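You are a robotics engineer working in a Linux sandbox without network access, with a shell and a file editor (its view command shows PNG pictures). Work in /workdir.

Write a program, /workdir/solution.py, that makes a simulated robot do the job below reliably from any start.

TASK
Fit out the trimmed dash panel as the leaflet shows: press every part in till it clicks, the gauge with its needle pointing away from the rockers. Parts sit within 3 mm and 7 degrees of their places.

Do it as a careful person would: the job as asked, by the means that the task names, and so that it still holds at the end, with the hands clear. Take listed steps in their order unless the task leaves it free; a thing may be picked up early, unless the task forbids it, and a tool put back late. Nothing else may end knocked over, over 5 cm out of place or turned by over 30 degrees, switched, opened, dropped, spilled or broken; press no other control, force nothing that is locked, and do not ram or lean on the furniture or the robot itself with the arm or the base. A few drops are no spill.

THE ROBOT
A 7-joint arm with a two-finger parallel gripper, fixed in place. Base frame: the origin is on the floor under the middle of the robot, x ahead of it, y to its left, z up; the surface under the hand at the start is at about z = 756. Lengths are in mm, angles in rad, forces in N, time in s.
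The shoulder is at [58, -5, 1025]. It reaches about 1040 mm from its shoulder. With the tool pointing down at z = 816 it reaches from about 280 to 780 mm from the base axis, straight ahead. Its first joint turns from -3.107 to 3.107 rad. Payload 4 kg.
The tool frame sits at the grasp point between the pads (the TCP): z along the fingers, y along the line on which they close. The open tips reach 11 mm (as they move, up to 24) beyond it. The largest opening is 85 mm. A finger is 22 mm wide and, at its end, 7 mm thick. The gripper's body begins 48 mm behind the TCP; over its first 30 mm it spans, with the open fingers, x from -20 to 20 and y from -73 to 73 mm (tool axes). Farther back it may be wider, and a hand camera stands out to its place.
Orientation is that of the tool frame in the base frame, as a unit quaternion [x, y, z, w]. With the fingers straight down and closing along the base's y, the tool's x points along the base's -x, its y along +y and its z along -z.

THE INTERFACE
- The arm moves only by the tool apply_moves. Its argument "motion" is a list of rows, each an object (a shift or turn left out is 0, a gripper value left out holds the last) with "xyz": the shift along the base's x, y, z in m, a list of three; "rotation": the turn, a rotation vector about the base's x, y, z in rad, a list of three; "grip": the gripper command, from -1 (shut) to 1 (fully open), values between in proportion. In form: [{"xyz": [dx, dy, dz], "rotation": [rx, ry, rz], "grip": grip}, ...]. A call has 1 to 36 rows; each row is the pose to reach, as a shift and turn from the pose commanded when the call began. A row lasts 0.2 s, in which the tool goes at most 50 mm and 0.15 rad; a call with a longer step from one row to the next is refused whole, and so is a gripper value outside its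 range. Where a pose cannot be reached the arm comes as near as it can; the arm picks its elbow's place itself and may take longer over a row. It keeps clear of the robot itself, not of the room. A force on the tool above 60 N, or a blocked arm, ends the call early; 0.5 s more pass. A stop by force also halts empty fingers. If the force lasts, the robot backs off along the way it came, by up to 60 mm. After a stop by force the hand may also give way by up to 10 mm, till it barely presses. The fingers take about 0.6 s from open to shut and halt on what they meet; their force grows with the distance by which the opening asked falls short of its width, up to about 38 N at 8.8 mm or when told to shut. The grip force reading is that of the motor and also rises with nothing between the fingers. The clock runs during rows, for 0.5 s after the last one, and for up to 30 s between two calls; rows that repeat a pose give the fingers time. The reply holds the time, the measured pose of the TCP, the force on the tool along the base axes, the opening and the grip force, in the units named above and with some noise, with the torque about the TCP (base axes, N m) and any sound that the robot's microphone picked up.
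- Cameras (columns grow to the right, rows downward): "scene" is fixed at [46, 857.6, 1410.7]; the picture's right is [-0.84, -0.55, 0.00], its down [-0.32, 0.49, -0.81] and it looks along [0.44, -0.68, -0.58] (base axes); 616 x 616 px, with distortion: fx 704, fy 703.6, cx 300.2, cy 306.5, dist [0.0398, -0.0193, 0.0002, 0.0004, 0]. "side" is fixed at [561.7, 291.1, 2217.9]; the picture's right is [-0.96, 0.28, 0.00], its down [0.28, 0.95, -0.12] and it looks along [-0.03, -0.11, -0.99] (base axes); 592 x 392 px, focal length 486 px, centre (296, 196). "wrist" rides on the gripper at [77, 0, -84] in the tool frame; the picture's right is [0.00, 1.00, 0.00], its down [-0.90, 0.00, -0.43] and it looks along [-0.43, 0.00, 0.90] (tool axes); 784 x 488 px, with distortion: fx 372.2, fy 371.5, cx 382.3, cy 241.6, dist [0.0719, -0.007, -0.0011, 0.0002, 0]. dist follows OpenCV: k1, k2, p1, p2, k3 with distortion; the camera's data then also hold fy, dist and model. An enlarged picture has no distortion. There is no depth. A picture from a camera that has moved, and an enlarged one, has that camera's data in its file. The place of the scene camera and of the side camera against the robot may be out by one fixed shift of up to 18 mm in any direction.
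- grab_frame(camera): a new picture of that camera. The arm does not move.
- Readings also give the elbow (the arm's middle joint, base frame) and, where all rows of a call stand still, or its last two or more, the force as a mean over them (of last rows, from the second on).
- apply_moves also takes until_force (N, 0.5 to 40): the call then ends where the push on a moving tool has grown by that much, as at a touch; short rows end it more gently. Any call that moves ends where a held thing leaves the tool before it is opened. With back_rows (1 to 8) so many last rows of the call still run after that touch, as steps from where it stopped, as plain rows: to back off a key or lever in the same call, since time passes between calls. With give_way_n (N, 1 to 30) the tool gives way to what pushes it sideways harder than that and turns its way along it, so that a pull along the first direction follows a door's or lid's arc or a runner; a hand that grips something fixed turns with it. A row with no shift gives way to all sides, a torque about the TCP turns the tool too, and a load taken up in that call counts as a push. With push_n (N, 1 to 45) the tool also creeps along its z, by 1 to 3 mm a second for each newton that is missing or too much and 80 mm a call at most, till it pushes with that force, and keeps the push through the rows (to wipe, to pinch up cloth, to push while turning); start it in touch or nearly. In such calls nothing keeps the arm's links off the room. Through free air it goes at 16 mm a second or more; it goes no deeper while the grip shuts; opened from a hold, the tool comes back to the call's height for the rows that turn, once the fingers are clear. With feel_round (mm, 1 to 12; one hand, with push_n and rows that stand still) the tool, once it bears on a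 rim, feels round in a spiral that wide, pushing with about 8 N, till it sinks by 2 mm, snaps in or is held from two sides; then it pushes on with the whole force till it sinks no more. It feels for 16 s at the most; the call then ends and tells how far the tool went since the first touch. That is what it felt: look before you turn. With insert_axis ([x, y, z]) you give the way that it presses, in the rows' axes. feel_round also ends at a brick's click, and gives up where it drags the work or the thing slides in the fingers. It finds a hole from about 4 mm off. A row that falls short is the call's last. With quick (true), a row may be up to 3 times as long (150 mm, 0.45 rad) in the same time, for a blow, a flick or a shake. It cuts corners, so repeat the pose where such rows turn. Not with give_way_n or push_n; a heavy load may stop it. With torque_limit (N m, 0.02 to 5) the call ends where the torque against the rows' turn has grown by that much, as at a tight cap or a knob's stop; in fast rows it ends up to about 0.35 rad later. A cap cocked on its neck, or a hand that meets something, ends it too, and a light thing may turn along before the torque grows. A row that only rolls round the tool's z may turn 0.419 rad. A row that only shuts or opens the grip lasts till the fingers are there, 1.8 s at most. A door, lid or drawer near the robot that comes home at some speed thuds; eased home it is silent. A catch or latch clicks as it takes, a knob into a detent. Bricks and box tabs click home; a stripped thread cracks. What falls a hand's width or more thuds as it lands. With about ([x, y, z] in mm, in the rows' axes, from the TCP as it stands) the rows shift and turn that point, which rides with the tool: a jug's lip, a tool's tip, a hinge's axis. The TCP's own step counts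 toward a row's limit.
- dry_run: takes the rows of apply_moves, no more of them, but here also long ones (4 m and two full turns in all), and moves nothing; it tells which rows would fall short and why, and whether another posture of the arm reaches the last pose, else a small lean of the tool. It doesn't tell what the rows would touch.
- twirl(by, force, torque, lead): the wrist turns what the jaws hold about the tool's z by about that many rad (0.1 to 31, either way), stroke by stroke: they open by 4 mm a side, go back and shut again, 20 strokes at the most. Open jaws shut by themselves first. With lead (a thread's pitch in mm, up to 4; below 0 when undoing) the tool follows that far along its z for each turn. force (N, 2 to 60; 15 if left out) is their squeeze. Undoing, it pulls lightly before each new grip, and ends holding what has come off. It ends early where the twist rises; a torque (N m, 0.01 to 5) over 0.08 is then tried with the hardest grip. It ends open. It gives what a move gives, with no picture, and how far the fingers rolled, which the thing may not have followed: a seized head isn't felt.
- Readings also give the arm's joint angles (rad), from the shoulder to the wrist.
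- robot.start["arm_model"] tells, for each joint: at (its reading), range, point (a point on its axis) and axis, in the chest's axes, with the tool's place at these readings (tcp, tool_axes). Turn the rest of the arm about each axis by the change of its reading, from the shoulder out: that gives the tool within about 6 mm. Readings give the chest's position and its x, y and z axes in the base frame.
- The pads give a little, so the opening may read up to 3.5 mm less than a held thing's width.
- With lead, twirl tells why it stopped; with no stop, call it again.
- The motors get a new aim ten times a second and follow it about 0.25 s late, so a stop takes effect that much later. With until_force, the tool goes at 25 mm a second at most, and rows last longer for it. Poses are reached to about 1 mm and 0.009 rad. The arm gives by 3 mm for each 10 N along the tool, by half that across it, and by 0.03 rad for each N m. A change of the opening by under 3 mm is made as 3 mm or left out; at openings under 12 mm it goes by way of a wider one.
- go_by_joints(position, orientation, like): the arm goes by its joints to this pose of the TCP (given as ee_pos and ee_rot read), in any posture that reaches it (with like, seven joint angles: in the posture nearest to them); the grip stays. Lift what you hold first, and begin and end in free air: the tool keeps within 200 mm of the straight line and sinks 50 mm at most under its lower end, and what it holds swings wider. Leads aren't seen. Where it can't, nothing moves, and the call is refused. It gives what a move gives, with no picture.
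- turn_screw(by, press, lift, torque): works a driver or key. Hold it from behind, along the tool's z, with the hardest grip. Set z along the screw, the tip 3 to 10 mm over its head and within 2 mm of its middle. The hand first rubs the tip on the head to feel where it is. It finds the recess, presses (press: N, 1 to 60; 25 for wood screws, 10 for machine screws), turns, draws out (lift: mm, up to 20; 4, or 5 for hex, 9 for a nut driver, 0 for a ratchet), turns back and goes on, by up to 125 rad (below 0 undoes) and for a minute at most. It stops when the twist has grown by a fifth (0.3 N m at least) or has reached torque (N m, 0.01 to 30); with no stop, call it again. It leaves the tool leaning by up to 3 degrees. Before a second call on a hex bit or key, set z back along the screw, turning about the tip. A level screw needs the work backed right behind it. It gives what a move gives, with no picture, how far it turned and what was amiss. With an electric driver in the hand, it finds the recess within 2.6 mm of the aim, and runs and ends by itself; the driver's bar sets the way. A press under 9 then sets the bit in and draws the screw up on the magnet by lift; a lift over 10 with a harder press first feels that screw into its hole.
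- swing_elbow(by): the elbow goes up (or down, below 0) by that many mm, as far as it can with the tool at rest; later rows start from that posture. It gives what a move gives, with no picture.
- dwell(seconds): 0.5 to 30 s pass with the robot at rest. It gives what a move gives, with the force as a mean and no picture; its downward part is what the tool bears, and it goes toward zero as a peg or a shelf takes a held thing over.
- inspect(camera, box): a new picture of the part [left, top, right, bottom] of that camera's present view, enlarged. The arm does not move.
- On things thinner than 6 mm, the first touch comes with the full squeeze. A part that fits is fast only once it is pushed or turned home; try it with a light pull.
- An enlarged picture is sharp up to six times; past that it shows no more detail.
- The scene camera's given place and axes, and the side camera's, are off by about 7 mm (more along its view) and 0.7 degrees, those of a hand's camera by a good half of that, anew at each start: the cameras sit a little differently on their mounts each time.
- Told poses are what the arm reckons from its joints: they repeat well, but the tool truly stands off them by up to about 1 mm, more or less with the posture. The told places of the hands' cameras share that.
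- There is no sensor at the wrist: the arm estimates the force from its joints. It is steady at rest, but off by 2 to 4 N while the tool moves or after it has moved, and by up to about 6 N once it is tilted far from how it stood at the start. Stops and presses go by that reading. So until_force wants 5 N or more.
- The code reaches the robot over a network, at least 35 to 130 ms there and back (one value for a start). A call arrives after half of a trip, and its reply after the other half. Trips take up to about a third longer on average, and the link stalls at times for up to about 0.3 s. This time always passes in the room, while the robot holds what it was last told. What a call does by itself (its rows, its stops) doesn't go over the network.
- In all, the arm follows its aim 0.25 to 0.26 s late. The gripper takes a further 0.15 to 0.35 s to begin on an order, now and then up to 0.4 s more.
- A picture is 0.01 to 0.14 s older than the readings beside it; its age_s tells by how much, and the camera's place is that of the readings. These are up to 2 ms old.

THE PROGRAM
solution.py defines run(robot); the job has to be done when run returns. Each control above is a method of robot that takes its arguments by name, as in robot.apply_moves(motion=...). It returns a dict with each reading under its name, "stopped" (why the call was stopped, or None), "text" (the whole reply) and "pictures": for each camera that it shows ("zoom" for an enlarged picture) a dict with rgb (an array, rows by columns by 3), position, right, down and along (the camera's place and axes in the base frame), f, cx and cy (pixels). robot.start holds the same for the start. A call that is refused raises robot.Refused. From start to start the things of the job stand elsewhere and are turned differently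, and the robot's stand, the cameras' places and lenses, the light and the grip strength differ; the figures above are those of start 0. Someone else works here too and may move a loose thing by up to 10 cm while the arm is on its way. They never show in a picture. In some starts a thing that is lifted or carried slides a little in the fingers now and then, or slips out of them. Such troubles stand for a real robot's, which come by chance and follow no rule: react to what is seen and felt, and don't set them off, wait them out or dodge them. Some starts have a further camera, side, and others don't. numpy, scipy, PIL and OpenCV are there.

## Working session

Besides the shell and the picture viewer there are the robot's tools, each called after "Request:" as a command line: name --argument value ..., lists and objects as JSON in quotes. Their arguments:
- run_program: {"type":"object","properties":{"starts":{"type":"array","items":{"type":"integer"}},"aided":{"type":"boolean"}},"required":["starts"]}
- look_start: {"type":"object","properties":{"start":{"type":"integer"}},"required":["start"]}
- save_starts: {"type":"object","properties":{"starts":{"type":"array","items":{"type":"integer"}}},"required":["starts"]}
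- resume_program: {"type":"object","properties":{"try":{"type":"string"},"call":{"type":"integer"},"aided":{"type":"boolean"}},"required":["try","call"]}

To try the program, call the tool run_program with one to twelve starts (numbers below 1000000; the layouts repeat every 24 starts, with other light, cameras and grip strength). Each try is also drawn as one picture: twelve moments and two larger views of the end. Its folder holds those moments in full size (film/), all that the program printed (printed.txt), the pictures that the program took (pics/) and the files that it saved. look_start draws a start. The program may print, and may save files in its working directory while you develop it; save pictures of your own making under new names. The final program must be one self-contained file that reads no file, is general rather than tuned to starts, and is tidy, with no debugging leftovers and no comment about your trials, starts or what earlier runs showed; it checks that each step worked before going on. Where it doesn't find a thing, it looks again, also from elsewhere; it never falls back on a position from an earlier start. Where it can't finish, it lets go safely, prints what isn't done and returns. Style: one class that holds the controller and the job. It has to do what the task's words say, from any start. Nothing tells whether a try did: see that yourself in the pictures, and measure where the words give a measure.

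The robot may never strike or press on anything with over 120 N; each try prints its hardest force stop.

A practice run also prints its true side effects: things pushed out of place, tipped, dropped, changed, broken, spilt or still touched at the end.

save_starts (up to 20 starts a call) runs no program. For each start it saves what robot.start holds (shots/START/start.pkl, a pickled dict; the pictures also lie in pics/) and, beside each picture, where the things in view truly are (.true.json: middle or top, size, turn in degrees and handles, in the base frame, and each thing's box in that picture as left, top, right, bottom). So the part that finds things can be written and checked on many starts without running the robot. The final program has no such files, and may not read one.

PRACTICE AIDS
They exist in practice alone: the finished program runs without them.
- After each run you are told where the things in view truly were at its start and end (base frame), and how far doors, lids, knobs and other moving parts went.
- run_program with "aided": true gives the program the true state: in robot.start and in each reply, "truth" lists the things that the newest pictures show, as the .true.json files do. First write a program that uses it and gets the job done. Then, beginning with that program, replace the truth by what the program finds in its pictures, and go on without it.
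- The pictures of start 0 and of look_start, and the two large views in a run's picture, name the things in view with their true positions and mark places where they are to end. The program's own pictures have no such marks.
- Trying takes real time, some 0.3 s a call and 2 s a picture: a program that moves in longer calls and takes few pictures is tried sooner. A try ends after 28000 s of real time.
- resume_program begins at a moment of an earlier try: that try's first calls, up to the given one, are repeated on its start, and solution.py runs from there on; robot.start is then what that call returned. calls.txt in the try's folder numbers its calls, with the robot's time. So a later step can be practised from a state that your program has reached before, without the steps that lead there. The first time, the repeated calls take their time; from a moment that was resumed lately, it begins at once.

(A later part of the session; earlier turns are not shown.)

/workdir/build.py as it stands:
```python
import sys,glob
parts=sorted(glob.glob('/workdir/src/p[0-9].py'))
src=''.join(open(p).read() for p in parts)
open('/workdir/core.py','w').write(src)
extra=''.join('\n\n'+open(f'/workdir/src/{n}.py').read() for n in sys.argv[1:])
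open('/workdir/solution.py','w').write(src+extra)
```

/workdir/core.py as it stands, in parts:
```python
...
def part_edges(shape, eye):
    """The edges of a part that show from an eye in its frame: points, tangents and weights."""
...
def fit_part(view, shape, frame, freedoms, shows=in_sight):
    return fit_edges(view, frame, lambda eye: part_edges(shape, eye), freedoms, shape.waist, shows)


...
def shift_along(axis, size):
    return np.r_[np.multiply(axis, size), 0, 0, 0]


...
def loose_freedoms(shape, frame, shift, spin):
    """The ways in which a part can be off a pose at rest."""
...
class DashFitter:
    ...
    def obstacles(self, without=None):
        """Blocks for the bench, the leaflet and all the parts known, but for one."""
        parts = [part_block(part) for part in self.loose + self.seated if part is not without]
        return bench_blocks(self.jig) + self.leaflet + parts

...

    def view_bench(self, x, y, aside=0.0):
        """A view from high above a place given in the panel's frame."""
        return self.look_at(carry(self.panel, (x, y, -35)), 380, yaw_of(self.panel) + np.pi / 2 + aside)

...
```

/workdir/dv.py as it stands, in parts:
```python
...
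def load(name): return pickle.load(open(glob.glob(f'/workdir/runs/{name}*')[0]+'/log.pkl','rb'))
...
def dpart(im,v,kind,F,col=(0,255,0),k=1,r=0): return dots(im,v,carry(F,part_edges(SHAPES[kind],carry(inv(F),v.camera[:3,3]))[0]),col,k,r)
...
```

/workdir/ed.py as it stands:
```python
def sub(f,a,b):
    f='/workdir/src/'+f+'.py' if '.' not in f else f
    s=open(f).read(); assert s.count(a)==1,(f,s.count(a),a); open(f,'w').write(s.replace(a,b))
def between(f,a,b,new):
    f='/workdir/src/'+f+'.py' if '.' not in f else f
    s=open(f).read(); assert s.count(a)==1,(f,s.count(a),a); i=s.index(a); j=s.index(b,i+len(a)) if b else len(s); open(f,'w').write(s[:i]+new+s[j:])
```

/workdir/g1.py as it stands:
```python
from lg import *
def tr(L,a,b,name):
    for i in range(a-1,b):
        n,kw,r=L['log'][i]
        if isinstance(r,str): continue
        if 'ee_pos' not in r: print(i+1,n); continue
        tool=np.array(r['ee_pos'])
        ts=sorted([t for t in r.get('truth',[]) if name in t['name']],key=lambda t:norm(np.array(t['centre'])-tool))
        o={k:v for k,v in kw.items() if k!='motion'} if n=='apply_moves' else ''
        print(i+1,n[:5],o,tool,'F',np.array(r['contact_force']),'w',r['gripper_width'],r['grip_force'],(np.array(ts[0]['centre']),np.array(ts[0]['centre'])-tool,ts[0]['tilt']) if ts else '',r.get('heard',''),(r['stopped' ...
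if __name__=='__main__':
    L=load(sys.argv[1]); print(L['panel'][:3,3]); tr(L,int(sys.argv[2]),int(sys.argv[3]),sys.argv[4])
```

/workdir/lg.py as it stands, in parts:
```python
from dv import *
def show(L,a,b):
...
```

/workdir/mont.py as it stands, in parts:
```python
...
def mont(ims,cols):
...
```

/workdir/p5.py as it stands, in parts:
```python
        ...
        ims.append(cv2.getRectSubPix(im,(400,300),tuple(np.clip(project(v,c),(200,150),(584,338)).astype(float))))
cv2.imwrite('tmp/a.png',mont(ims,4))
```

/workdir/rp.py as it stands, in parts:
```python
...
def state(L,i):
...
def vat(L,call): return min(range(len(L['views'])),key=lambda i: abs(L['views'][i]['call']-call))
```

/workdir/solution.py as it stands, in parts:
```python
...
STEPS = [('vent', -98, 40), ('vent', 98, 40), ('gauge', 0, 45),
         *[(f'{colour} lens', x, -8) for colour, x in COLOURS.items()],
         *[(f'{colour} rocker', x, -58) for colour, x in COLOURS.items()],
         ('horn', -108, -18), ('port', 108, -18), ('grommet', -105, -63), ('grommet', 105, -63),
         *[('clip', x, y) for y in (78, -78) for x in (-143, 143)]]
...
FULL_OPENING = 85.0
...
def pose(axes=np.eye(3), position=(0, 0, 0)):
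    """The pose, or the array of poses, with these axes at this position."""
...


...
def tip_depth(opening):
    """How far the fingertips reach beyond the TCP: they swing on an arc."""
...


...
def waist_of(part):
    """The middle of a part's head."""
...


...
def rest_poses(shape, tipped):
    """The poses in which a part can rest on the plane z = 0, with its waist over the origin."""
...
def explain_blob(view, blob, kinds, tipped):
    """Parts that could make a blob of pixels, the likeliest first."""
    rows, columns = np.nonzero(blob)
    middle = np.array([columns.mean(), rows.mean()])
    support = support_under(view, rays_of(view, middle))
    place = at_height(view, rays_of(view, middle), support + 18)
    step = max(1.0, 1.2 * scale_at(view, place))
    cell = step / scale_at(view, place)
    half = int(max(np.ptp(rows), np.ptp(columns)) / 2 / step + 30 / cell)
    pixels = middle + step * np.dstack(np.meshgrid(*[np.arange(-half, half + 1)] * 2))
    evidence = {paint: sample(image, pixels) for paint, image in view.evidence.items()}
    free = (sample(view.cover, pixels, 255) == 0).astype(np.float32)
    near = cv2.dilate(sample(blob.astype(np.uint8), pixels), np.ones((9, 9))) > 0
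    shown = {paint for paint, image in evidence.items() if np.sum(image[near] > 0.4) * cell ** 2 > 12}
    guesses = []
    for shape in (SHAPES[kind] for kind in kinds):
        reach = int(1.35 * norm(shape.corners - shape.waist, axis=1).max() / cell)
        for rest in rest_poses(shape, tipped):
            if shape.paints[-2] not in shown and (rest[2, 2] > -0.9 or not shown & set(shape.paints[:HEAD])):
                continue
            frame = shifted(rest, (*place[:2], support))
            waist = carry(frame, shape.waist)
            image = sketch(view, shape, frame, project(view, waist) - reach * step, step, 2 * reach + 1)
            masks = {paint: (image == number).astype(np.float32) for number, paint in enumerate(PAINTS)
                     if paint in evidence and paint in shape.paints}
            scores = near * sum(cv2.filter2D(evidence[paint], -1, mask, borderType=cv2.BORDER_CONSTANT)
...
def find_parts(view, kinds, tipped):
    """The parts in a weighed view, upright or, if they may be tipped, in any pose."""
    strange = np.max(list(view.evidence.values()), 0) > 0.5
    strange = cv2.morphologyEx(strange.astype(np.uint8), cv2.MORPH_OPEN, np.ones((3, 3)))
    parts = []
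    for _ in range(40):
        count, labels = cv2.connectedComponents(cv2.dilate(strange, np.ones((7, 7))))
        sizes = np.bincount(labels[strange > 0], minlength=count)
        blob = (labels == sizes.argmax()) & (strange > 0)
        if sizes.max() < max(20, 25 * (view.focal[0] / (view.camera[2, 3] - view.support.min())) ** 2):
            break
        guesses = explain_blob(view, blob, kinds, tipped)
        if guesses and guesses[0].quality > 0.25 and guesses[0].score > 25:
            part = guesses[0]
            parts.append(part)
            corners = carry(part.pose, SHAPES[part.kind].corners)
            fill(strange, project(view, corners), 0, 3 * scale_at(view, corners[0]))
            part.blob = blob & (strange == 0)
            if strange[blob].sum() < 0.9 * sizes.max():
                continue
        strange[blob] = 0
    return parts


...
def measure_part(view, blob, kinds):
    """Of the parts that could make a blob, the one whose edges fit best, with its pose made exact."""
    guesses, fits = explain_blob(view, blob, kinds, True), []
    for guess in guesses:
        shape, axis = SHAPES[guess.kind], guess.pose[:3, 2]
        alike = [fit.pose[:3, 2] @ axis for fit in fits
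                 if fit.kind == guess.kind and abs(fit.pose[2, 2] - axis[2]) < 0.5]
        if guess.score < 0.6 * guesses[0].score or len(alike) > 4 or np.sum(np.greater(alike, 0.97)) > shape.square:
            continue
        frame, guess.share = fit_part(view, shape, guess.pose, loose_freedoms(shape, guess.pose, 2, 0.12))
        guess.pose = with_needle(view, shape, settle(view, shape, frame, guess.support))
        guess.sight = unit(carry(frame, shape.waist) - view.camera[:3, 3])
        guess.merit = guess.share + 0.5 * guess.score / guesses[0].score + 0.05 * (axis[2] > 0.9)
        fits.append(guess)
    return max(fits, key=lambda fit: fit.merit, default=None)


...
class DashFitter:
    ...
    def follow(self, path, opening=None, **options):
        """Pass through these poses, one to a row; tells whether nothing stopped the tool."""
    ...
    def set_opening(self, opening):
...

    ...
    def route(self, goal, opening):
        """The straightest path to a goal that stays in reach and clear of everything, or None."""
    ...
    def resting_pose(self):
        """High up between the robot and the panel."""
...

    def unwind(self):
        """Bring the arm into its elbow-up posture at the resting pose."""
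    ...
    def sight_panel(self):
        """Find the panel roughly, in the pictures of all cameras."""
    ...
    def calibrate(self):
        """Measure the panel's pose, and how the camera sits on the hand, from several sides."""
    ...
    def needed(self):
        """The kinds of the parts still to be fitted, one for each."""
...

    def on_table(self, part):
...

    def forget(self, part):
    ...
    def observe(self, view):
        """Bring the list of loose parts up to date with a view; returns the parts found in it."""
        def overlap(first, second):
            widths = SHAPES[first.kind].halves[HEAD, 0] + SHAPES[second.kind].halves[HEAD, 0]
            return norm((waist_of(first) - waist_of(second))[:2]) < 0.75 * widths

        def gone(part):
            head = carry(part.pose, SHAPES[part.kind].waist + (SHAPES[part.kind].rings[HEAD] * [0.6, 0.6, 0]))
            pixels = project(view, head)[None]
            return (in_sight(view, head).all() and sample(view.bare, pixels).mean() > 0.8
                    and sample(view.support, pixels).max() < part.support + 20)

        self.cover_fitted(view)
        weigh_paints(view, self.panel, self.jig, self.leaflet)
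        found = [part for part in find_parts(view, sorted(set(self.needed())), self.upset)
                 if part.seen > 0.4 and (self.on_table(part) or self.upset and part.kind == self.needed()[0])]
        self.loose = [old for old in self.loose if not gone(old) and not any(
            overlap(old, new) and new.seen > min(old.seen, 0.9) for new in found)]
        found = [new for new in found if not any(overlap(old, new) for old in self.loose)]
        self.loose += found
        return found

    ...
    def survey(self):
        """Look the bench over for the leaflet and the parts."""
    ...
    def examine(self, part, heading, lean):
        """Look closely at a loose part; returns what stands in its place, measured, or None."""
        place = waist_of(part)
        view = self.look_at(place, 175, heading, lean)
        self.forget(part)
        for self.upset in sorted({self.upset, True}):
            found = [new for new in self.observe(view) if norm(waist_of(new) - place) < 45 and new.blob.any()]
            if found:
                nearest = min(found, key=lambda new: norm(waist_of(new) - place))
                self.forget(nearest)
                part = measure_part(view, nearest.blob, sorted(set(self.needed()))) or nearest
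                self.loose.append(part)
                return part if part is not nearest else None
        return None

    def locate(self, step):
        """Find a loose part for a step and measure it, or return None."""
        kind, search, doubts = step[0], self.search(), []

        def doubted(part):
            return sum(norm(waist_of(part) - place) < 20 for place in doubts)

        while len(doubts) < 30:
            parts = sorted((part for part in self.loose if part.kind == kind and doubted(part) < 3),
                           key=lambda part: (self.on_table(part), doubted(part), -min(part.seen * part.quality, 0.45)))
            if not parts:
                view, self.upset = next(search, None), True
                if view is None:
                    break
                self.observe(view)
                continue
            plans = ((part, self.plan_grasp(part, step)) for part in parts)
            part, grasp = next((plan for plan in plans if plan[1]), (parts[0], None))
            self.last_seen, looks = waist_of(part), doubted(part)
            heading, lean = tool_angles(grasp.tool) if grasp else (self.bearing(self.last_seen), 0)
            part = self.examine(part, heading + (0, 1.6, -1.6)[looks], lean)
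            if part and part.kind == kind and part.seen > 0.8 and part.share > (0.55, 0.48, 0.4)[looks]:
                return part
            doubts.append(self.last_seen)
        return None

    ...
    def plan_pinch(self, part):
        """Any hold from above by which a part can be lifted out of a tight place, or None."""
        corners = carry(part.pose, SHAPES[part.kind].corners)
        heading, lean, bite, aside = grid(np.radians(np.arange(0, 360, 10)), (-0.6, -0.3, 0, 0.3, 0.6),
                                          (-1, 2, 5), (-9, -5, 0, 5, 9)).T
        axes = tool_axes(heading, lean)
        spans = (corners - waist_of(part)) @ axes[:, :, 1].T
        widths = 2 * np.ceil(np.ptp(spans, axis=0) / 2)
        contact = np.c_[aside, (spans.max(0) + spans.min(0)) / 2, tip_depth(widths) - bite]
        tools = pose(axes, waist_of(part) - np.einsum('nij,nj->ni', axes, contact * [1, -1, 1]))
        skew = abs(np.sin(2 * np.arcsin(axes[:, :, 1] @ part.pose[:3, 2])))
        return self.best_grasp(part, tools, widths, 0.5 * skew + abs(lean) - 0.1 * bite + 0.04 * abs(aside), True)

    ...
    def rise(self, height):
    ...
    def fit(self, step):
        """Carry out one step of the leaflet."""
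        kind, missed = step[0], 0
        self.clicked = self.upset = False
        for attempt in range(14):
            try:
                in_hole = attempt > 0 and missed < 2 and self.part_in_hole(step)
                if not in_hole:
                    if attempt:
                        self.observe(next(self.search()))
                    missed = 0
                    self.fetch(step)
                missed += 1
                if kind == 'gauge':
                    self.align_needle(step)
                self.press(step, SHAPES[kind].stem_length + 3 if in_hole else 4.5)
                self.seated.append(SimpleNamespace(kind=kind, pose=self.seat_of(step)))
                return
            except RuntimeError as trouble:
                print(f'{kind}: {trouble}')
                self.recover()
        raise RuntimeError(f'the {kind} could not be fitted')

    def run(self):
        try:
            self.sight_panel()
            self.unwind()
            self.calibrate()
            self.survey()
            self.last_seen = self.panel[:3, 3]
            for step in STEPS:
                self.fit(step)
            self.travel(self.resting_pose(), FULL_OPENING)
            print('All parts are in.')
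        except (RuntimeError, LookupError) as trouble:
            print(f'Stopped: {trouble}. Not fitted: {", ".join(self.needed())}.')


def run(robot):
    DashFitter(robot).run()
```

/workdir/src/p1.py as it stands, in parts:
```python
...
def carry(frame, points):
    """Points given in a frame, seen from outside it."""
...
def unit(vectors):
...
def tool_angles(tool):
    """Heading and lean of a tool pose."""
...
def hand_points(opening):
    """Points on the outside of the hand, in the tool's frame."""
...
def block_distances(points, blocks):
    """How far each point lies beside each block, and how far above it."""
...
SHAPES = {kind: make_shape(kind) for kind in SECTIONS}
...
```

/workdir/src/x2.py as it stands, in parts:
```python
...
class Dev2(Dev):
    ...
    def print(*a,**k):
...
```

View /workdir/tmp/b.png

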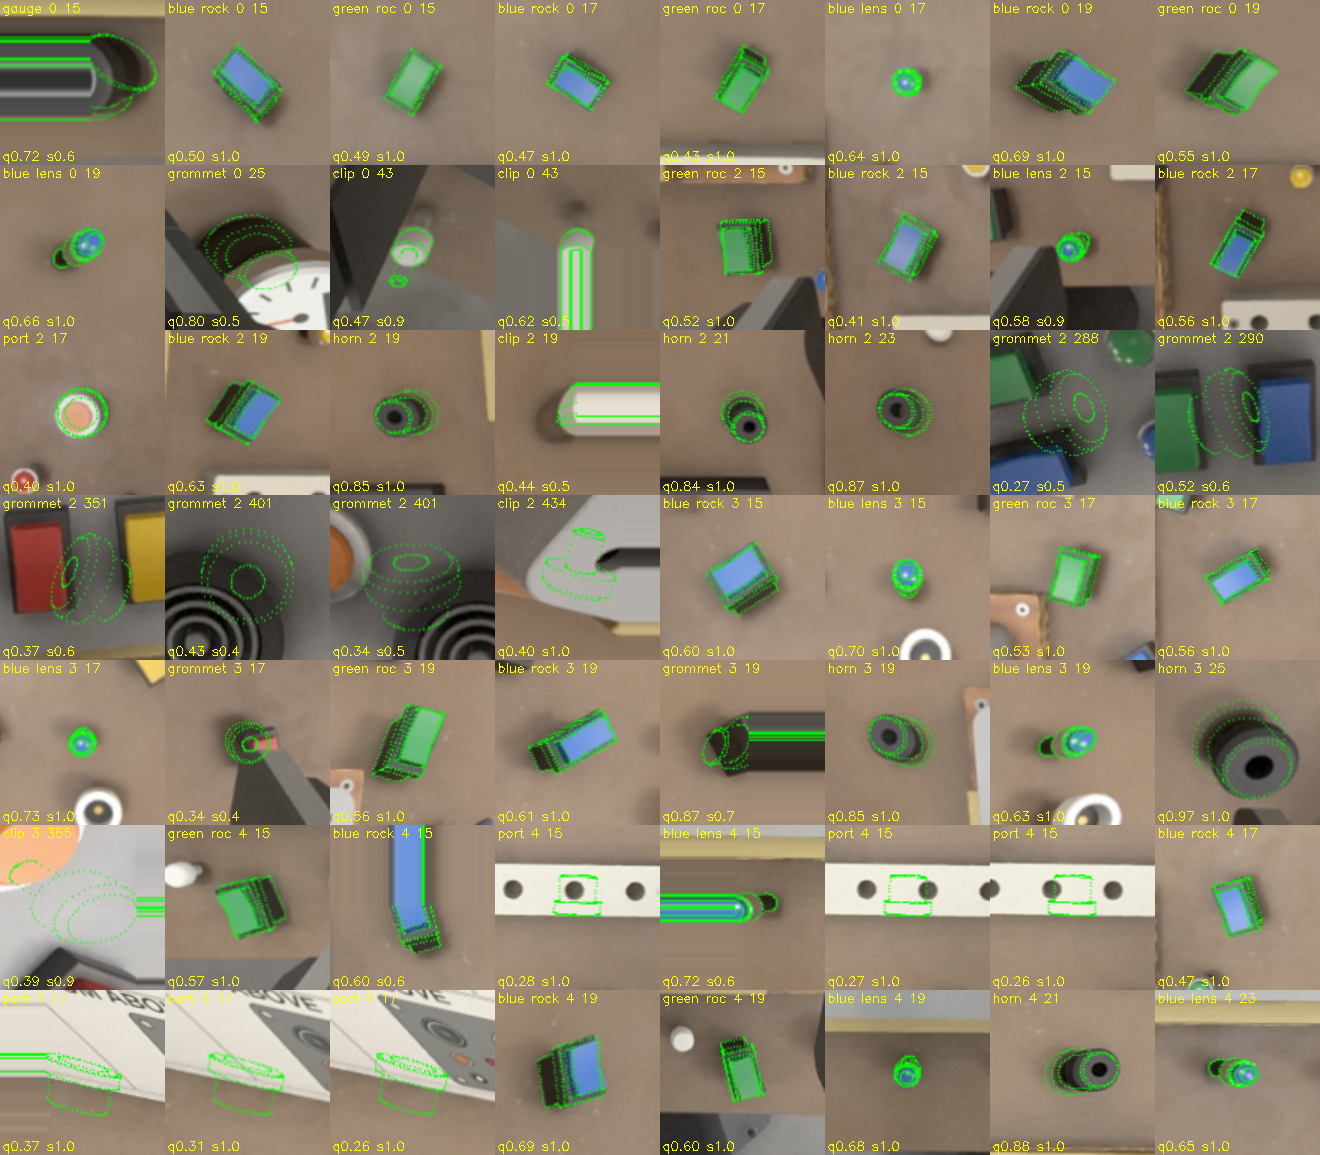

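```bash
cd /workdir && cat > e1.py <<'E'
from ed import *
sub('p3','for rest in rest_poses(shape, tipped):','for rest in rest_poses(shape, shape.kind in tipped):')
sub('p3','"""Parts that could make a blob of pixels, the likeliest first."""','"""Parts of these kinds that could make a blob of pixels, the likeliest first."""')
sub('p3','"""The parts in a weighed view, upright or, if they may be tipped, in any pose."""','"""The parts of these kinds in a weighed view: upright or, for the tipped kinds, in any pose."""')
sub('p3','explain_blob(view, blob, kinds, True), []','explain_blob(view, blob, kinds, kinds), []')
sub('p6','''        found = [part for part in find_parts(view, sorted(set(self.needed())), self.upset)
                 if part.seen > 0.4 and (self.on_table(part) or self.upset and part.kind == self.needed()[0])]''','''        astray = self.needed()[:1] if self.upset else []
        found = [part for part in find_parts(view, sorted(set(self.needed())), astray)
                 if part.seen > 0.4 and (self.on_table(part) or part.kind in astray)]''')
between('p6','        for self.upset in sorted(','    def locate','''        found = [new for new in self.observe(view) if norm(waist_of(new) - place) < 45 and new.blob.any()]
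        if not found:
            return None
        nearest = min(found, key=lambda new: norm(waist_of(new) - place))
        part = measure_part(view, nearest.blob, sorted(set(self.needed())))
        if part:
            self.forget(nearest)
            self.loose.append(part)
        return part

''')
sub('p6','''contact = np.c_[aside, (spans.max(0) + spans.min(0)) / 2, tip_depth(widths) - bite]''','''contact = np.c_[aside, -(spans.max(0) + spans.min(0)) / 2, tip_depth(widths) - bite]''')
sub('p6','contact * [1, -1, 1]','contact')
sub('p6','''            except RuntimeError as trouble:
                print''','''            except (RuntimeError, self.robot.Refused) as trouble:
                print''')
between('p6','    def run(self):','def run(robot)','''    def withdraw(self):
        """Take the empty hand well clear of the work."""
        try:
            self.travel(self.resting_pose(), FULL_OPENING)
        except RuntimeError:
            self.aim = self.tool
            self.rise(100)

    def run(self):
        try:
            self.sight_panel()
            self.unwind()
            self.calibrate()
            self.survey()
            self.last_seen = self.panel[:3, 3]
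            for step in STEPS:
                self.fit(step)
        except (RuntimeError, LookupError, self.robot.Refused) as trouble:
            print(f'Stopped, as {trouble}.')
        if self.panel is not None:
            self.withdraw()
        print(f'Not fitted: {", ".join(self.needed())}.' if self.needed() else 'All parts have clicked in.')


''')
E
python e1.py && cat > src/x3.py <<'E'
class Dev3(Dev2):
    rng=None; dropped=-1
    def travel(s,goal,opening=None):
        if s.rng is None: s.rng=np.random.default_rng(int(abs(s.panel[0,3]*7+s.panel[1,3]))+SEED)
        if s.held and s.dropped<len(s.seated) and inspect.stack()[1].function=='insert' and DROP(len(s.seated)):
            s.dropped=len(s.seated); path=s.route(goal,None)
            if path is not None and len(path)>3:
                k=s.rng.integers(0,len(path)-2); w=s.opening
                if k: Dev.follow(s,path[:k])
                Dev.follow(s,path[k:k+5],min(85,w+14)); s.set_opening(0); s.tr.append('DROP')
                raise RuntimeError('dropped')
        return Dev2.travel(s,goal,opening)
SEED=0
DROP=lambda n: True
Job=Dev3
E
python build.py dev x2 x3 && python -c "import ast;ast.parse(open('solution.py').read())"
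```

```text
(no output)
```

Request:
run_program --starts '[9,10]' --aided true

```text
start 9: the program ran to its end; ended at 908 s after 461 calls; force stops 0; side effects: none; picture: runs/014_start9/film.png
truly, at the start (base frame, mm): round air vent middle [792.0, 381.0, 754.0], turned 32.0 degrees; round air vent middle [605.0, 350.0, 754.0], turned -150.0 degrees; round gauge middle [380.0, -306.0, 755.0], turned 73.0 degrees; orange horn button middle [827.0, -253.0, 754.0], turned -102.0 degrees; white accessory port middle [650.0, -400.0, 753.0], turned 31.0 degrees; cable grommet middle [677.0, 511.0, 749.0], turned 41.0 degrees; cable grommet middle [387.0, 421.0, 749.0], turned 64.0 degrees; white push clip middle [512.0, 331.0, 751.0], turned -147.0 degrees; white push clip middle [485.0, 552.0, 751.0], turned 124.0 degrees; white push clip middle [585.0, 475.0, 751.0], turned 112.0 degrees; white push clip middle [395.0, 17.0, 751.0], turned 42.0 degrees; red pilot lens middle [693.0, -463.0, 753.0], turned -30.0 degrees; red rocker middle [368.0, -192.0, 755.0], turned 157.0 degrees; yellow pilot lens middle [523.0, -386.0, 753.0], turned 76.0 degrees; yellow rocker middle [718.0, -217.0, 755.0], turned 172.0 degrees; green pilot lens middle [701.0, -31.0, 753.0], turned 106.0 degrees
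truly, at the end (base frame, mm): round air vent middle [586.0, -47.0, 786.0], turned -74.0 degrees; round air vent middle [585.0, 149.0, 786.0], turned -149.0 degrees; round gauge middle [590.0, 51.0, 784.0], turned -91.0 degrees; orange horn button middle [827.0, -253.0, 754.0], turned -102.0 degrees; white accessory port middle [650.0, -400.0, 753.0], turned 31.0 degrees; cable grommet middle [677.0, 511.0, 749.0], turned 41.0 degrees; cable grommet middle [387.0, 421.0, 749.0], turned 64.0 degrees; white push clip middle [512.0, 331.0, 751.0], turned -147.0 degrees; white push clip middle [485.0, 552.0, 751.0], turned 124.0 degrees; white push clip middle [585.0, 475.0, 751.0], turned 112.0 degrees; white push clip middle [395.0, 17.0, 751.0], turned 42.0 degrees; red pilot lens middle [537.0, 108.0, 789.0], turned -39.0 degrees; red rocker middle [364.0, -187.0, 755.0], turned 144.0 degrees; yellow pilot lens middle [619.0, -168.0, 748.0], turned 150.0 degrees; yellow rocker middle [718.0, -217.0, 755.0], turned 172.0 degrees; green pilot lens middle [693.0, -86.0, 749.0], turned -126.0 degrees
> vent #23 55s x0.95 DROP R#33[dropped] H- S x0.93 snap@25
> vent #56 341s x0.93 DROP R#66[dropped] H- S x0.76!-1.0 R#78[must be grasped anew] DOWN#79 H- S x0.29!0.2 x0.81!0.3 R#94[is no longer where it was] H- S x0.35!0.1 x0.75!0.3 R#105[is no longer where it was] H- S x0.32!0.1 x0.64!0.3 R#116[is no longer where it was] H- S x0.38!0.1 x0.82!0.3 R#127[is no longer where it was] H- S x- S x0.74!0.3 R#141[is no longer where it was] H- S x0.86!0.3 R#150[is no longer where it was] H- S x0.25!0.1 x0.63!0.3 R#161[is no longer where it was] H- S x- S x0.74!0.3 R#175[is no longer where it was] H- S x0.37!0.1 x0.81!0.3 snap@26
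> gauge #201 87s S S S S x- x0.78 DROP R#221[dropped] H- S x0.77 H0.68/-1 snap@27
> red lens #248 89s x0.72 DROP R#258[dropped] H- S x0.39!-1.0blue lens x0.71!0.2 R#272[must be grasped anew] DOWN#273 H- S x0.64!0.2 snap@19
> yellow lens #299 284s x0.70 DROP R#309[dropped] H- S x0.70!0.2 R#319[fingers met something besi] H- S x0.41!-1.0blue lens x0.72!0.2 R#331[fingers met something besi] H- S x0.43!-1.0blue lens x0.69!0.2 R#343[fingers met something besi] H- S x0.71!0.2 R#353[fingers met something besi] H- S x0.43!-1.0blue lens x0.74!0.2 R#365[fingers met something besi] H- S x0.70!-0.1green lens x0.73!0.2 R#377[fingers met something besi] H- S x0.71!0.2 R#387[fingers met something besi] H- S x0.42!-1.0blue lens x0.71!0.2 R#399[fingers met something besi] H- S x0.41!-1.0blue lens x0.71!0.2 R#411[fingers met something besi] H- S x0.46!-1.0blue lens x0.71!0.2 R#423[fingers met something besi] H- S x0.43!-1.0blue lens x0.69!0.2 R#435[fingers met something besi] H- S x0.46!-1.0blue lens x0.69!0.2 R#447[fingers met something besi] H- S x0.43!-1.0blue lens x0.70!0.2 R#459[fingers met something besi]
Stopped, as the yellow lens could not be fitted.
Not fitted: yellow lens, green lens, blue lens, red rocker, yellow rocker, green rocker, blue rocker, horn, port, grommet, grommet, clip, clip, clip, clip.
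cpu 145.7 calls 461 t 907.9 feels 0

start 10: the program ran to its end; ended at 380 s after 202 calls; force stops 0; side effects: none; picture: runs/014_start10/film.png
truly, at the start (base frame, mm): round air vent middle [215.0, 631.0, 754.0], turned -54.0 degrees; round air vent middle [465.0, 557.0, 754.0], turned -156.0 degrees; round gauge middle [892.0, 178.0, 755.0], turned -32.0 degrees; orange horn button middle [692.0, 206.0, 754.0], turned 168.0 degrees; white accessory port middle [693.0, -117.0, 753.0], turned 129.0 degrees; cable grommet middle [136.0, 330.0, 749.0], turned -18.0 degrees; cable grommet middle [303.0, 410.0, 749.0], turned 123.0 degrees; white push clip middle [136.0, 441.0, 751.0], turned 104.0 degrees; white push clip middle [418.0, 495.0, 751.0], turned 89.0 degrees; white push clip middle [276.0, 184.0, 751.0], turned 153.0 degrees; white push clip middle [66.0, 379.0, 751.0], turned 0.0 degrees; red pilot lens middle [467.0, 17.0, 753.0], turned -160.0 degrees; red rocker middle [646.0, -196.0, 755.0], turned 147.0 degrees; yellow pilot lens middle [872.0, -23.0, 753.0], turned -163.0 degrees; yellow rocker middle [793.0, 107.0, 755.0], turned -137.0 degrees; green pilot lens middle [351.0, 116.0, 753.0], turned -69.0 degrees
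truly, at the end (base frame, mm): round air vent middle [416.0, 342.0, 786.0], turned -53.0 degrees; round air vent middle [554.0, 203.0, 786.0], turned -144.0 degrees; round gauge middle [873.0, 192.0, 755.0], turned -25.0 degrees; orange horn button middle [692.0, 206.0, 754.0], turned 168.0 degrees; white accessory port middle [693.0, -117.0, 753.0], turned 129.0 degrees; cable grommet middle [136.0, 330.0, 749.0], turned -18.0 degrees; cable grommet middle [303.0, 410.0, 749.0], turned 123.0 degrees; white push clip middle [136.0, 441.0, 751.0], turned 104.0 degrees; white push clip middle [418.0, 495.0, 751.0], turned 89.0 degrees; white push clip middle [276.0, 184.0, 751.0], turned 153.0 degrees; white push clip middle [66.0, 379.0, 751.0], turned 0.0 degrees; red pilot lens middle [467.0, 17.0, 753.0], turned -160.0 degrees; red rocker middle [646.0, -196.0, 755.0], turned 147.0 degrees; yellow pilot lens middle [872.0, -23.0, 753.0], turned -163.0 degrees; yellow rocker middle [793.0, 107.0, 755.0], turned -137.0 degrees; green pilot lens middle [351.0, 116.0, 753.0], turned -69.0 degrees
> vent #23 57s x0.90 DROP R#32[dropped] H- S x0.94 snap@27
> vent #55 52s x0.90 DROP R#65[dropped] H- S x0.91 snap@24
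> gauge #88 218s x0.82 DROP R#97[dropped] H- S x- S S S S S x0.68 R#116[no room to grasp] H- S x0.71 R#123[no room to grasp] H- S x0.68 R#130[no room to grasp] H- S x0.69 R#137[no room to grasp] H- S x0.68 R#144[no room to grasp] H- S x0.69 R#151[no room to grasp] H- S x0.69 R#158[no room to grasp] H- S x0.67 R#165[no room to grasp] H- S x0.72 R#172[no room to grasp] H- S x0.68 R#179[no room to grasp] H- S x0.69 R#186[no room to grasp] H- S x0.69 R#193[no room to grasp] H- S x0.68 R#200[no room to grasp]
Stopped, as the gauge could not be fitted.
Not fitted: gauge, red lens, yellow lens, green lens, blue lens, red rocker, yellow rocker, green rocker, blue rocker, horn, port, grommet, grommet, clip, clip, clip, clip.
cpu 71.2 calls 202 t 379.8 feels 0
```

```bash
cd /workdir && cat > sh.py <<'E'
from rp import *
def shots(L,calls,k=1,crop=None,cols=2,out='tmp/a.png'):
    ims=[]
    for c in calls:
        i=vat(L,c); l=L['views'][i]; v=V(l); im=(255*(bgr(v,k)/255.)**0.7).astype(np.uint8)
        nx=L['views'][min(i+1,len(L['views'])-1)]
        for kind,F in (nx if l['tag'][1] in('examine','search','view_bench') else l)['loose']:
            if carry(inv(v.camera),F[:3,3])[2]>30: dpart(im,v,kind,F,k=k)
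        if crop: im=np.ascontiguousarray(im[int(crop[1]*k):int(crop[3]*k),int(crop[0]*k):int(crop[2]*k)])
        cv2.putText(im,'%d %s'%(l['call'],l['tag'][1] if l['tag'][0]=='look_at' else l['tag'][0]),(3,18),0,.6,(0,255,255),2); ims.append(im)
    cv2.imwrite(out,mont(ims,cols))
if __name__=='__main__':
    L=load(sys.argv[1]); calls=[int(c) for c in sys.argv[2].split(',')]
    if len(sys.argv)>3: shots(L,calls,1.3,(232,60,532,330),4)
    else: shots(L,calls,.66,None,3)
E
python sh.py 014_start9 90,92,94,103,105,315,317,329 z; cp tmp/a.png tmp/b.png; python sh.py 014_start10 90,92,102,104,114,116; python g1.py 014_start9 76 95 vent | sed 's/array//g' | cut -c1-190;  python g1.py 014_start9 314 320 'yellow pilot' | sed 's/array//g'| cut -c1-190
```

```text
[545.32  50.43 790.08]
76 apply {'until_force': 7} [692.7  11.1 776.4] F [-1.1 -2.2  0.3] w 58.0 0.0 (([697.,   8., 754.]), ([  4.3,  -3.1, -22.4]), 180)  
77 apply {} [692.6  11.2 776.4] F [-1.  -2.1  0.3] w 48.1 41.7 (([697.,   9., 754.]), ([  4.4,  -2.2, -22.4]), 180)  
78 apply {} [692.4  11.  821.1] F [-3.4 -1.5 -1.6] w 48.1 41.3 (([697.,   8., 799.]), ([  4.6,  -3. , -22.1]), 180)  
79 apply {} [691.8  10.9 851.5] F [-2.8 -2.2 -1.6] w 48.1 41.6 (([696.,   8., 829.]), ([  4.2,  -2.9, -22.5]), 180)  
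80 inspect
81 apply {} [ 434.2 -475.6  824.6] F [-1.6  0.7 -0.3] w 48.1 41.8 (([ 444., -458.,  815.]), ([ 9.8, 17.6, -9.6]), 100)  
82 apply {'until_force': 5} [ 434.7 -475.5  780.5] F [-1.6  0.4  1.1] w 48.1 41.5 (([ 445., -457.,  771.]), ([10.3, 18.5, -9.5]), 100)  stopped in row 17: the force on the tool changed by as
83 apply {} [ 434.7 -475.5  780.3] F [-1.3  0.3  0.1] w 54.4 0.1 (([ 444., -461.,  769.]), ([  9.3,  14.5, -11.3]), 89)  
84 apply {} [ 434.9 -475.4  820.2] F [-2.1  0.7 -0.3] w 54.4 0.0 (([ 438., -467.,  767.]), ([  3.1,   8.4, -53.2]), 73)  
85 apply {} [561.9 -38.9 863.1] F [-0.4 -1.5 -1.9] w 85.1 0.1 (([586., 148., 786.]), ([ 24.1, 186.9, -77.1]), 0)  
86 grab_frame
87 apply {} [ 449.4 -444.6  968. ] F [-1.6 -0.4 -0.4] w 85.1 0.0 (([ 438., -467.,  767.]), ([ -11.4,  -22.4, -201. ]), 73)  
88 grab_frame
89 apply {} [ 494.1 -405.4  800.1] F [-2.2 -0.4  2. ] w 85.1 0.0 (([ 438., -467.,  767.]), ([-56.1, -61.6, -33.1]), 73)  
90 grab_frame
91 apply {} [ 440.1 -442.5  847.1] F [-1.  -0.5 -1.2] w 85.1 0.0 (([ 438., -467.,  767.]), ([ -2.1, -24.5, -80.1]), 73)  
92 grab_frame
93 apply {} [ 445.6 -450.7  826.4] F [-1.9 -1.4  1.6] w 68.4 0.0 (([ 438., -467.,  767.]), ([ -7.6, -16.3, -59.4]), 73)  
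94 grab_frame
95 apply {} [ 444.7 -451.   856.6] F [-1.6  0.4 -0.3] w 68.4 0.1 (([ 438., -467.,  767.]), ([ -6.7, -16. , -89.6]), 73)  
[545.32  50.43 790.08]
314 grab_frame
315 apply {} [ 602.7 -174.   827.5] F [-1.9 -0.1  0.1] w 85.1 0.1 (([ 619., -168.,  748.]), ([ 16.3,   6. , -79.5]), 77)  
316 grab_frame
317 apply {} [ 632.4 -153.8  794.3] F [-1.8 -0.9  1.7] w 28.4 0.1 (([ 619., -168.,  748.]), ([-13.4, -14.2, -46.3]), 77)  
318 grab_frame
319 apply {'until_force': 7} [ 632.1 -154.5  781.8] F [-2.3 -0.8  1. ] w 28.4 0.0 (([ 619., -168.,  748.]), ([-13.1, -13.5, -33.8]), 77)  stopped in row 6: the force on the tool changed by a
320 apply {} [ 631.7 -154.6  811.3] F [-1.3 -0.2  1.4] w 28.4 0.1 (([ 619., -168.,  748.]), ([-12.7, -13.4, -63.3]), 77)  
```

View /workdir/tmp/b.png

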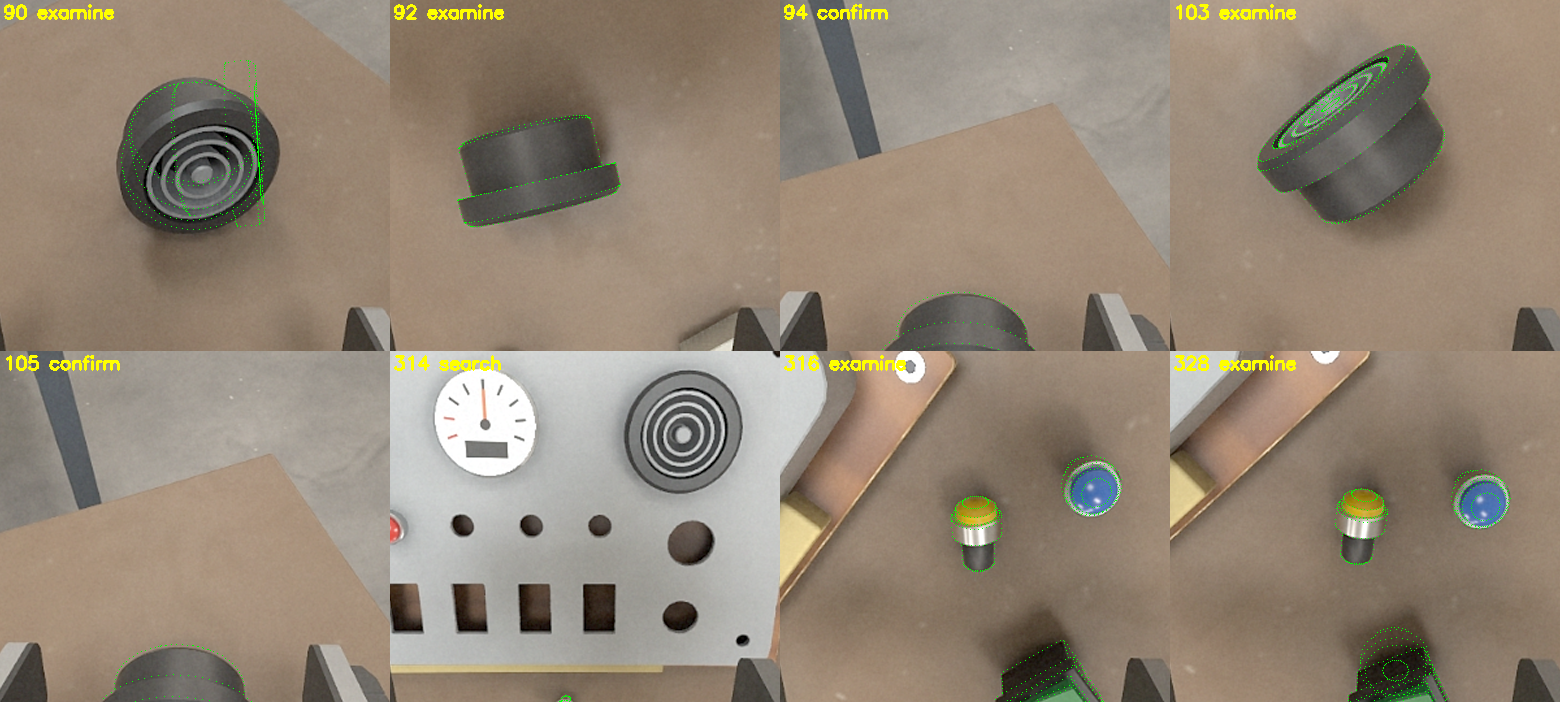

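View /workdir/tmp/a.png

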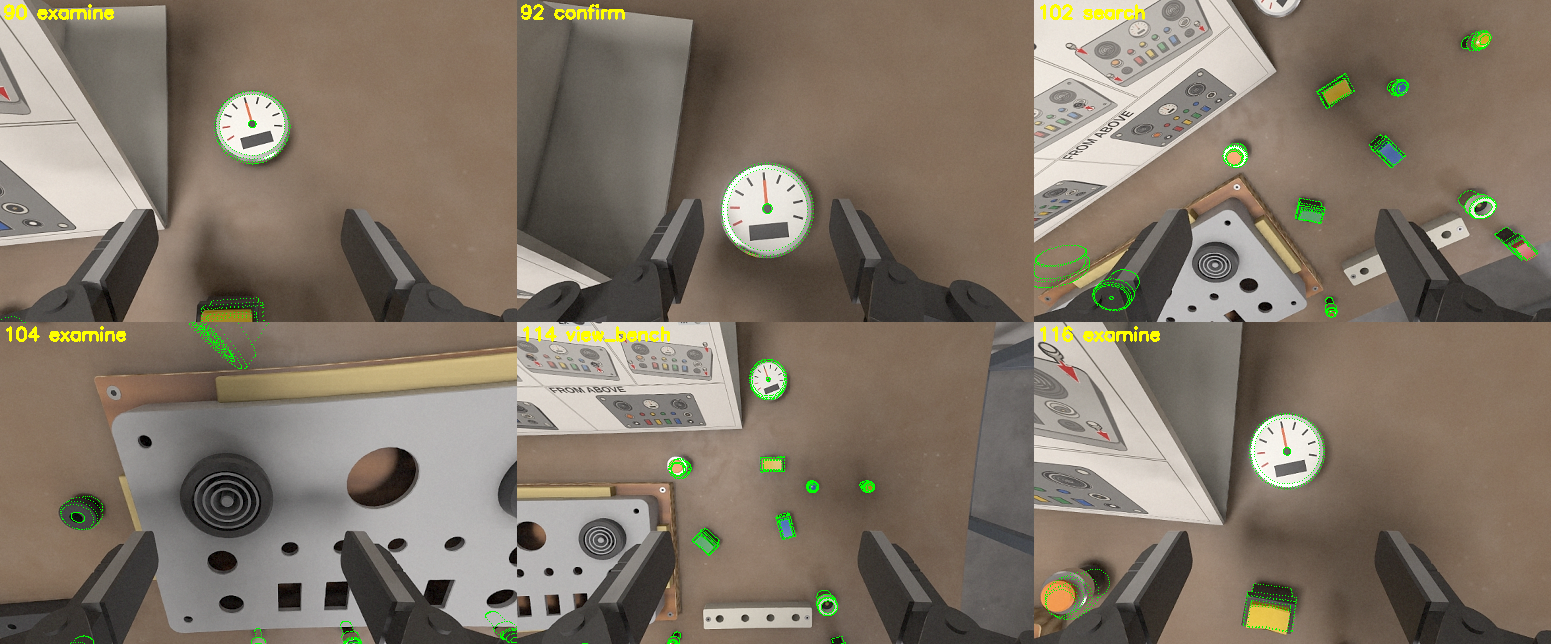

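```bash
cd /workdir && cat > c3.py <<'E'
from rp import *
L=load('014_start9'); ims=[]
for c in (94,318):
    l=L['views'][vat(L,c)]; v=V(l); im=(255*(bgr(v)/255.)**0.6).astype(np.uint8); im[cv2.morphologyEx(v.cover,cv2.MORPH_GRADIENT,np.ones((2,2)))>0]=(255,0,255)
    for k,F in l['loose']:
        if carry(inv(v.camera),F[:3,3])[2]>30: dpart(im,v,k,F)
    ims.append(im); print(np.array(tool_angles(l['tool'])))
cv2.imwrite('tmp/a.png',mont(ims,2))
E
python c3.py
```

```text
[-1.96  1.  ]
[ 0.75 -0.7 ]
```

View /workdir/tmp/a.png

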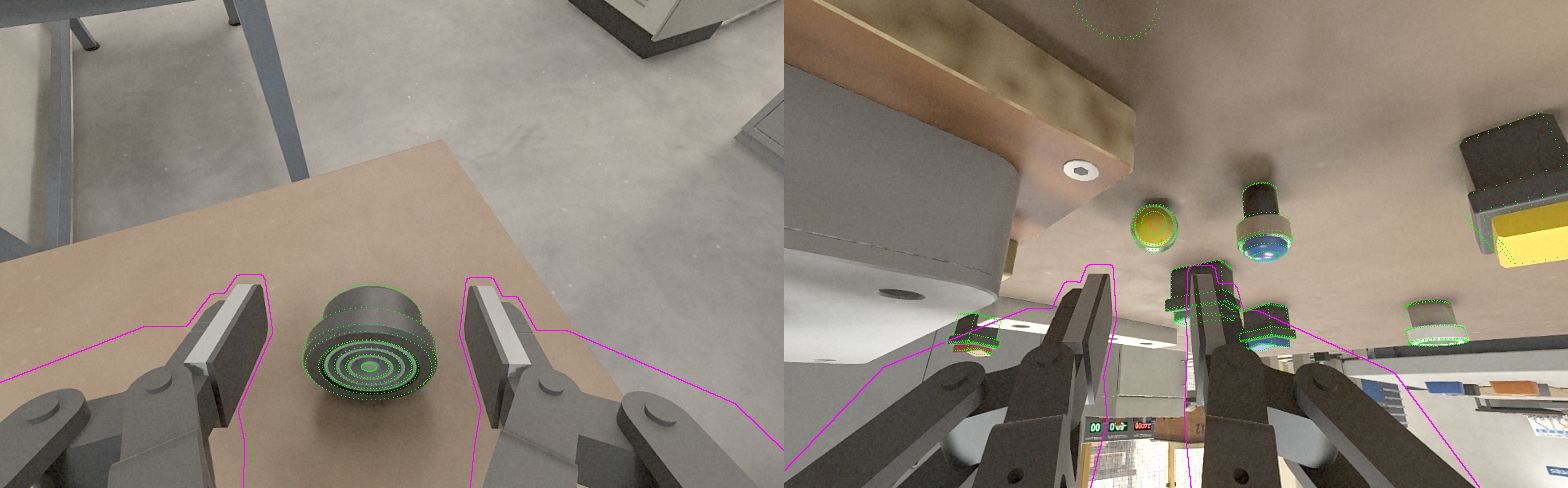

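```bash
cd /workdir && cat > c4.py <<'E'
from rp import *
L=load('014_start9')
for c in (94,105,116):
    l=L['views'][vat(L,c)]; v=V(l); k,F=l['loose'][-1]; S=SHAPES[k]; pv=L['views'][vat(L,c)-1]; sight=unit(carry(F,S.waist)-(pv['tool']@pv['mount'])[:3,3])
    G,sh=fit_part(v,S,F,loose_freedoms(S,F,.8,.03)+[shift_along(sight,4)]); print(k,sh,(G-F)[:3,3],len(part_edges(S,carry(inv(F),v.camera[:3,3]))[0]))
print([ (i+1,r['ee_pos'][2]) for i,(n,kw,r) in enumerate(L['log']) if i>310 and kw.get('until_force')==7])
f=state(L,vat(L,318)); r=L['log'][318][2]; T=pose(Rotation.from_quat(r['ee_rot']).as_matrix(),r['ee_pos']); print(r['text'][:900])
hp=hand_points(28.4); B=f.obstacles(); names=['table']+['fix']*6+['leaf']*2+[p.kind for p in f.loose+f.seated]
d=np.maximum(*block_distances(carry(T,hp),B))
for j in np.argsort(d.min(0))[:6]: print(names[j],j,d[:,j].min().round(1),hp[d[:,j].argmin()],carry(T,hp[d[:,j].argmin()]))
print(r['elbow'],r['joint angles'])
E
python c4.py; ls runs/014_start9/film | head -30
```

```text
vent 0.8716548000983831 [-0.57  0.48 -0.81] 670
vent 0.8804615129822116 [ 0.16  0.52 -0.98] 670
vent 0.8863285917757859 [-0.35 -0.5  -0.23] 668
[(319, 781.8), (331, 777.3), (343, 781.6), (353, 776.2), (365, 778.8), (377, 781.6), (387, 781.5), (399, 781.5), (411, 776.2), (423, 778.9), (435, 777.9), (447, 778.3), (459, 778.0)]
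t: 652.7
ee_pos: [632.1, -154.5, 781.8]
ee_rot: [0.876, 0.343, -0.316, 0.125]
contact_force: [-2.3, -0.8, 1.0]
ft_torque: [0.22, -0.29, 0.14]
gripper_width: 28.4
grip_force: 0.0
joint angles: [-0.127, 1.431, -0.579, 0.435, 1.007, 1.906, 0.66]
elbow: [471.9, -59.0, 1086.8]
joints allow a turn about the tool's z of: [3.84, -2.443]
chest position: [-0.1, 0.2, 1024.8]
chest axes: [[1.0, 0.0, 0.0], [0.0, 1.0, 0.0], [0.0, 0.0, 1.0]]
stopped in row 6: the force on the tool changed by as much as was asked; the commanded pose now lies on the row's line, as far along as the tool got
blue lens 22 2.8 [ 7.   28.2  18.85] [ 646.41 -179.75  762.89]
fix 6 3.2 [ 19.   -36.2  -12.15] [ 623.92 -112.74  778.92]
yellow lens 23 4.7 [ 0.   14.2  23.85] [ 630.6  -175.31  763.49]
vent 25 8.6 [ 20. -73. -48.] [616.24 -69.61 805.78]
fix 3 10.8 [  7.   -28.2   18.85] [ 608.08 -138.37  762.76]
table 0 16.3 [ 11.   -21.2   23.85] [ 612.76 -143.6   756.38]
[471.9, -59.0, 1086.8] [-0.127, 1.431, -0.579, 0.435, 1.007, 1.906, 0.66]
00_0s.png
01_46s.png
02_77s.png
03_111s.png
04_143s.png
05_212s.png
06_274s.png
07_392s.png
08_488s.png
09_669s.png
10_789s.png
11_908s.png
```

```bash
cd /workdir && cat > solution.py <<'E'
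import numpy as np
def run(robot):
    print(robot.start['ee_pos'])
    for i in range(15):
        r=robot.apply_moves(motion=[{'xyz':[0,0,-.002]}]*3)
        print(r['ee_pos'],r['contact_force'],r['ft_torque'])
        if np.linalg.norm(r['contact_force'])>14: break
    robot.grab_frame(camera='scene'); robot.grab_frame(camera='wrist')
E
```

```text
(no output)
```

Request:
resume_program --try "014_start9" --call 318 --aided true

```text
start 9: the program ran to its end; ended at 663 s after 12 calls; force stops 0; side effects: dp panel is still touched; picture: runs/015_start9/film.png
truly, at the start (base frame, mm): round air vent middle [792.0, 381.0, 754.0], turned 32.0 degrees; round air vent middle [605.0, 350.0, 754.0], turned -150.0 degrees; round gauge middle [380.0, -306.0, 755.0], turned 73.0 degrees; orange horn button middle [827.0, -253.0, 754.0], turned -102.0 degrees; white accessory port middle [650.0, -400.0, 753.0], turned 31.0 degrees; cable grommet middle [677.0, 511.0, 749.0], turned 41.0 degrees; cable grommet middle [387.0, 421.0, 749.0], turned 64.0 degrees; white push clip middle [512.0, 331.0, 751.0], turned -147.0 degrees; white push clip middle [485.0, 552.0, 751.0], turned 124.0 degrees; white push clip middle [585.0, 475.0, 751.0], turned 112.0 degrees; white push clip middle [395.0, 17.0, 751.0], turned 42.0 degrees; red pilot lens middle [693.0, -463.0, 753.0], turned -30.0 degrees; red rocker middle [368.0, -192.0, 755.0], turned 157.0 degrees; yellow pilot lens middle [523.0, -386.0, 753.0], turned 76.0 degrees; yellow rocker middle [718.0, -217.0, 755.0], turned 172.0 degrees; green pilot lens middle [701.0, -31.0, 753.0], turned 106.0 degrees
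truly, at the end (base frame, mm): round air vent middle [586.0, -48.0, 786.0], turned -74.0 degrees; round air vent middle [586.0, 148.0, 786.0], turned -149.0 degrees; round gauge middle [591.0, 50.0, 784.0], turned -91.0 degrees; orange horn button middle [827.0, -253.0, 754.0], turned -102.0 degrees; white accessory port middle [650.0, -400.0, 753.0], turned 31.0 degrees; cable grommet middle [677.0, 511.0, 749.0], turned 41.0 degrees; cable grommet middle [387.0, 421.0, 749.0], turned 64.0 degrees; white push clip middle [512.0, 331.0, 751.0], turned -147.0 degrees; white push clip middle [485.0, 552.0, 751.0], turned 124.0 degrees; white push clip middle [585.0, 475.0, 751.0], turned 112.0 degrees; white push clip middle [395.0, 17.0, 751.0], turned 42.0 degrees; red pilot lens middle [538.0, 107.0, 789.0], turned -39.0 degrees; red rocker middle [364.0, -187.0, 755.0], turned 144.0 degrees; yellow pilot lens middle [619.0, -168.0, 748.0], turned 150.0 degrees; yellow rocker middle [718.0, -217.0, 755.0], turned 172.0 degrees; green pilot lens middle [693.0, -86.0, 749.0], turned -126.0 degrees
[632.4, -154.1, 794.5]
[632.5, -154.2, 792.5] [-1.8, -0.7, 1.5] [0.4, -0.32, -0.09]
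[632.4, -154.2, 790.4] [-1.9, -0.8, 2.5] [0.43, -0.44, -0.02]
[632.3, -154.1, 788.4] [-1.7, -0.5, 2.6] [0.42, -0.48, 0.13]
[632.4, -154.1, 786.6] [-1.3, -0.2, 2.3] [0.37, -0.46, 0.09]
[632.5, -154.2, 784.6] [-1.9, 0.2, 2.8] [0.37, -0.58, 0.1]
[632.6, -154.2, 782.6] [-1.6, -0.4, 2.9] [0.37, -0.48, 0.04]
[632.7, -154.2, 781.9] [-0.7, -0.7, 5.3] [0.53, -0.38, 0.02]
[632.8, -154.3, 781.7] [-2.0, -0.8, 8.3] [0.64, -0.35, 0.06]
[632.9, -154.3, 781.5] [-3.4, -0.7, 11.7] [0.8, -0.32, 0.12]
[633.0, -154.2, 781.3] [-4.8, -0.7, 15.1] [0.95, -0.3, 0.17]
```

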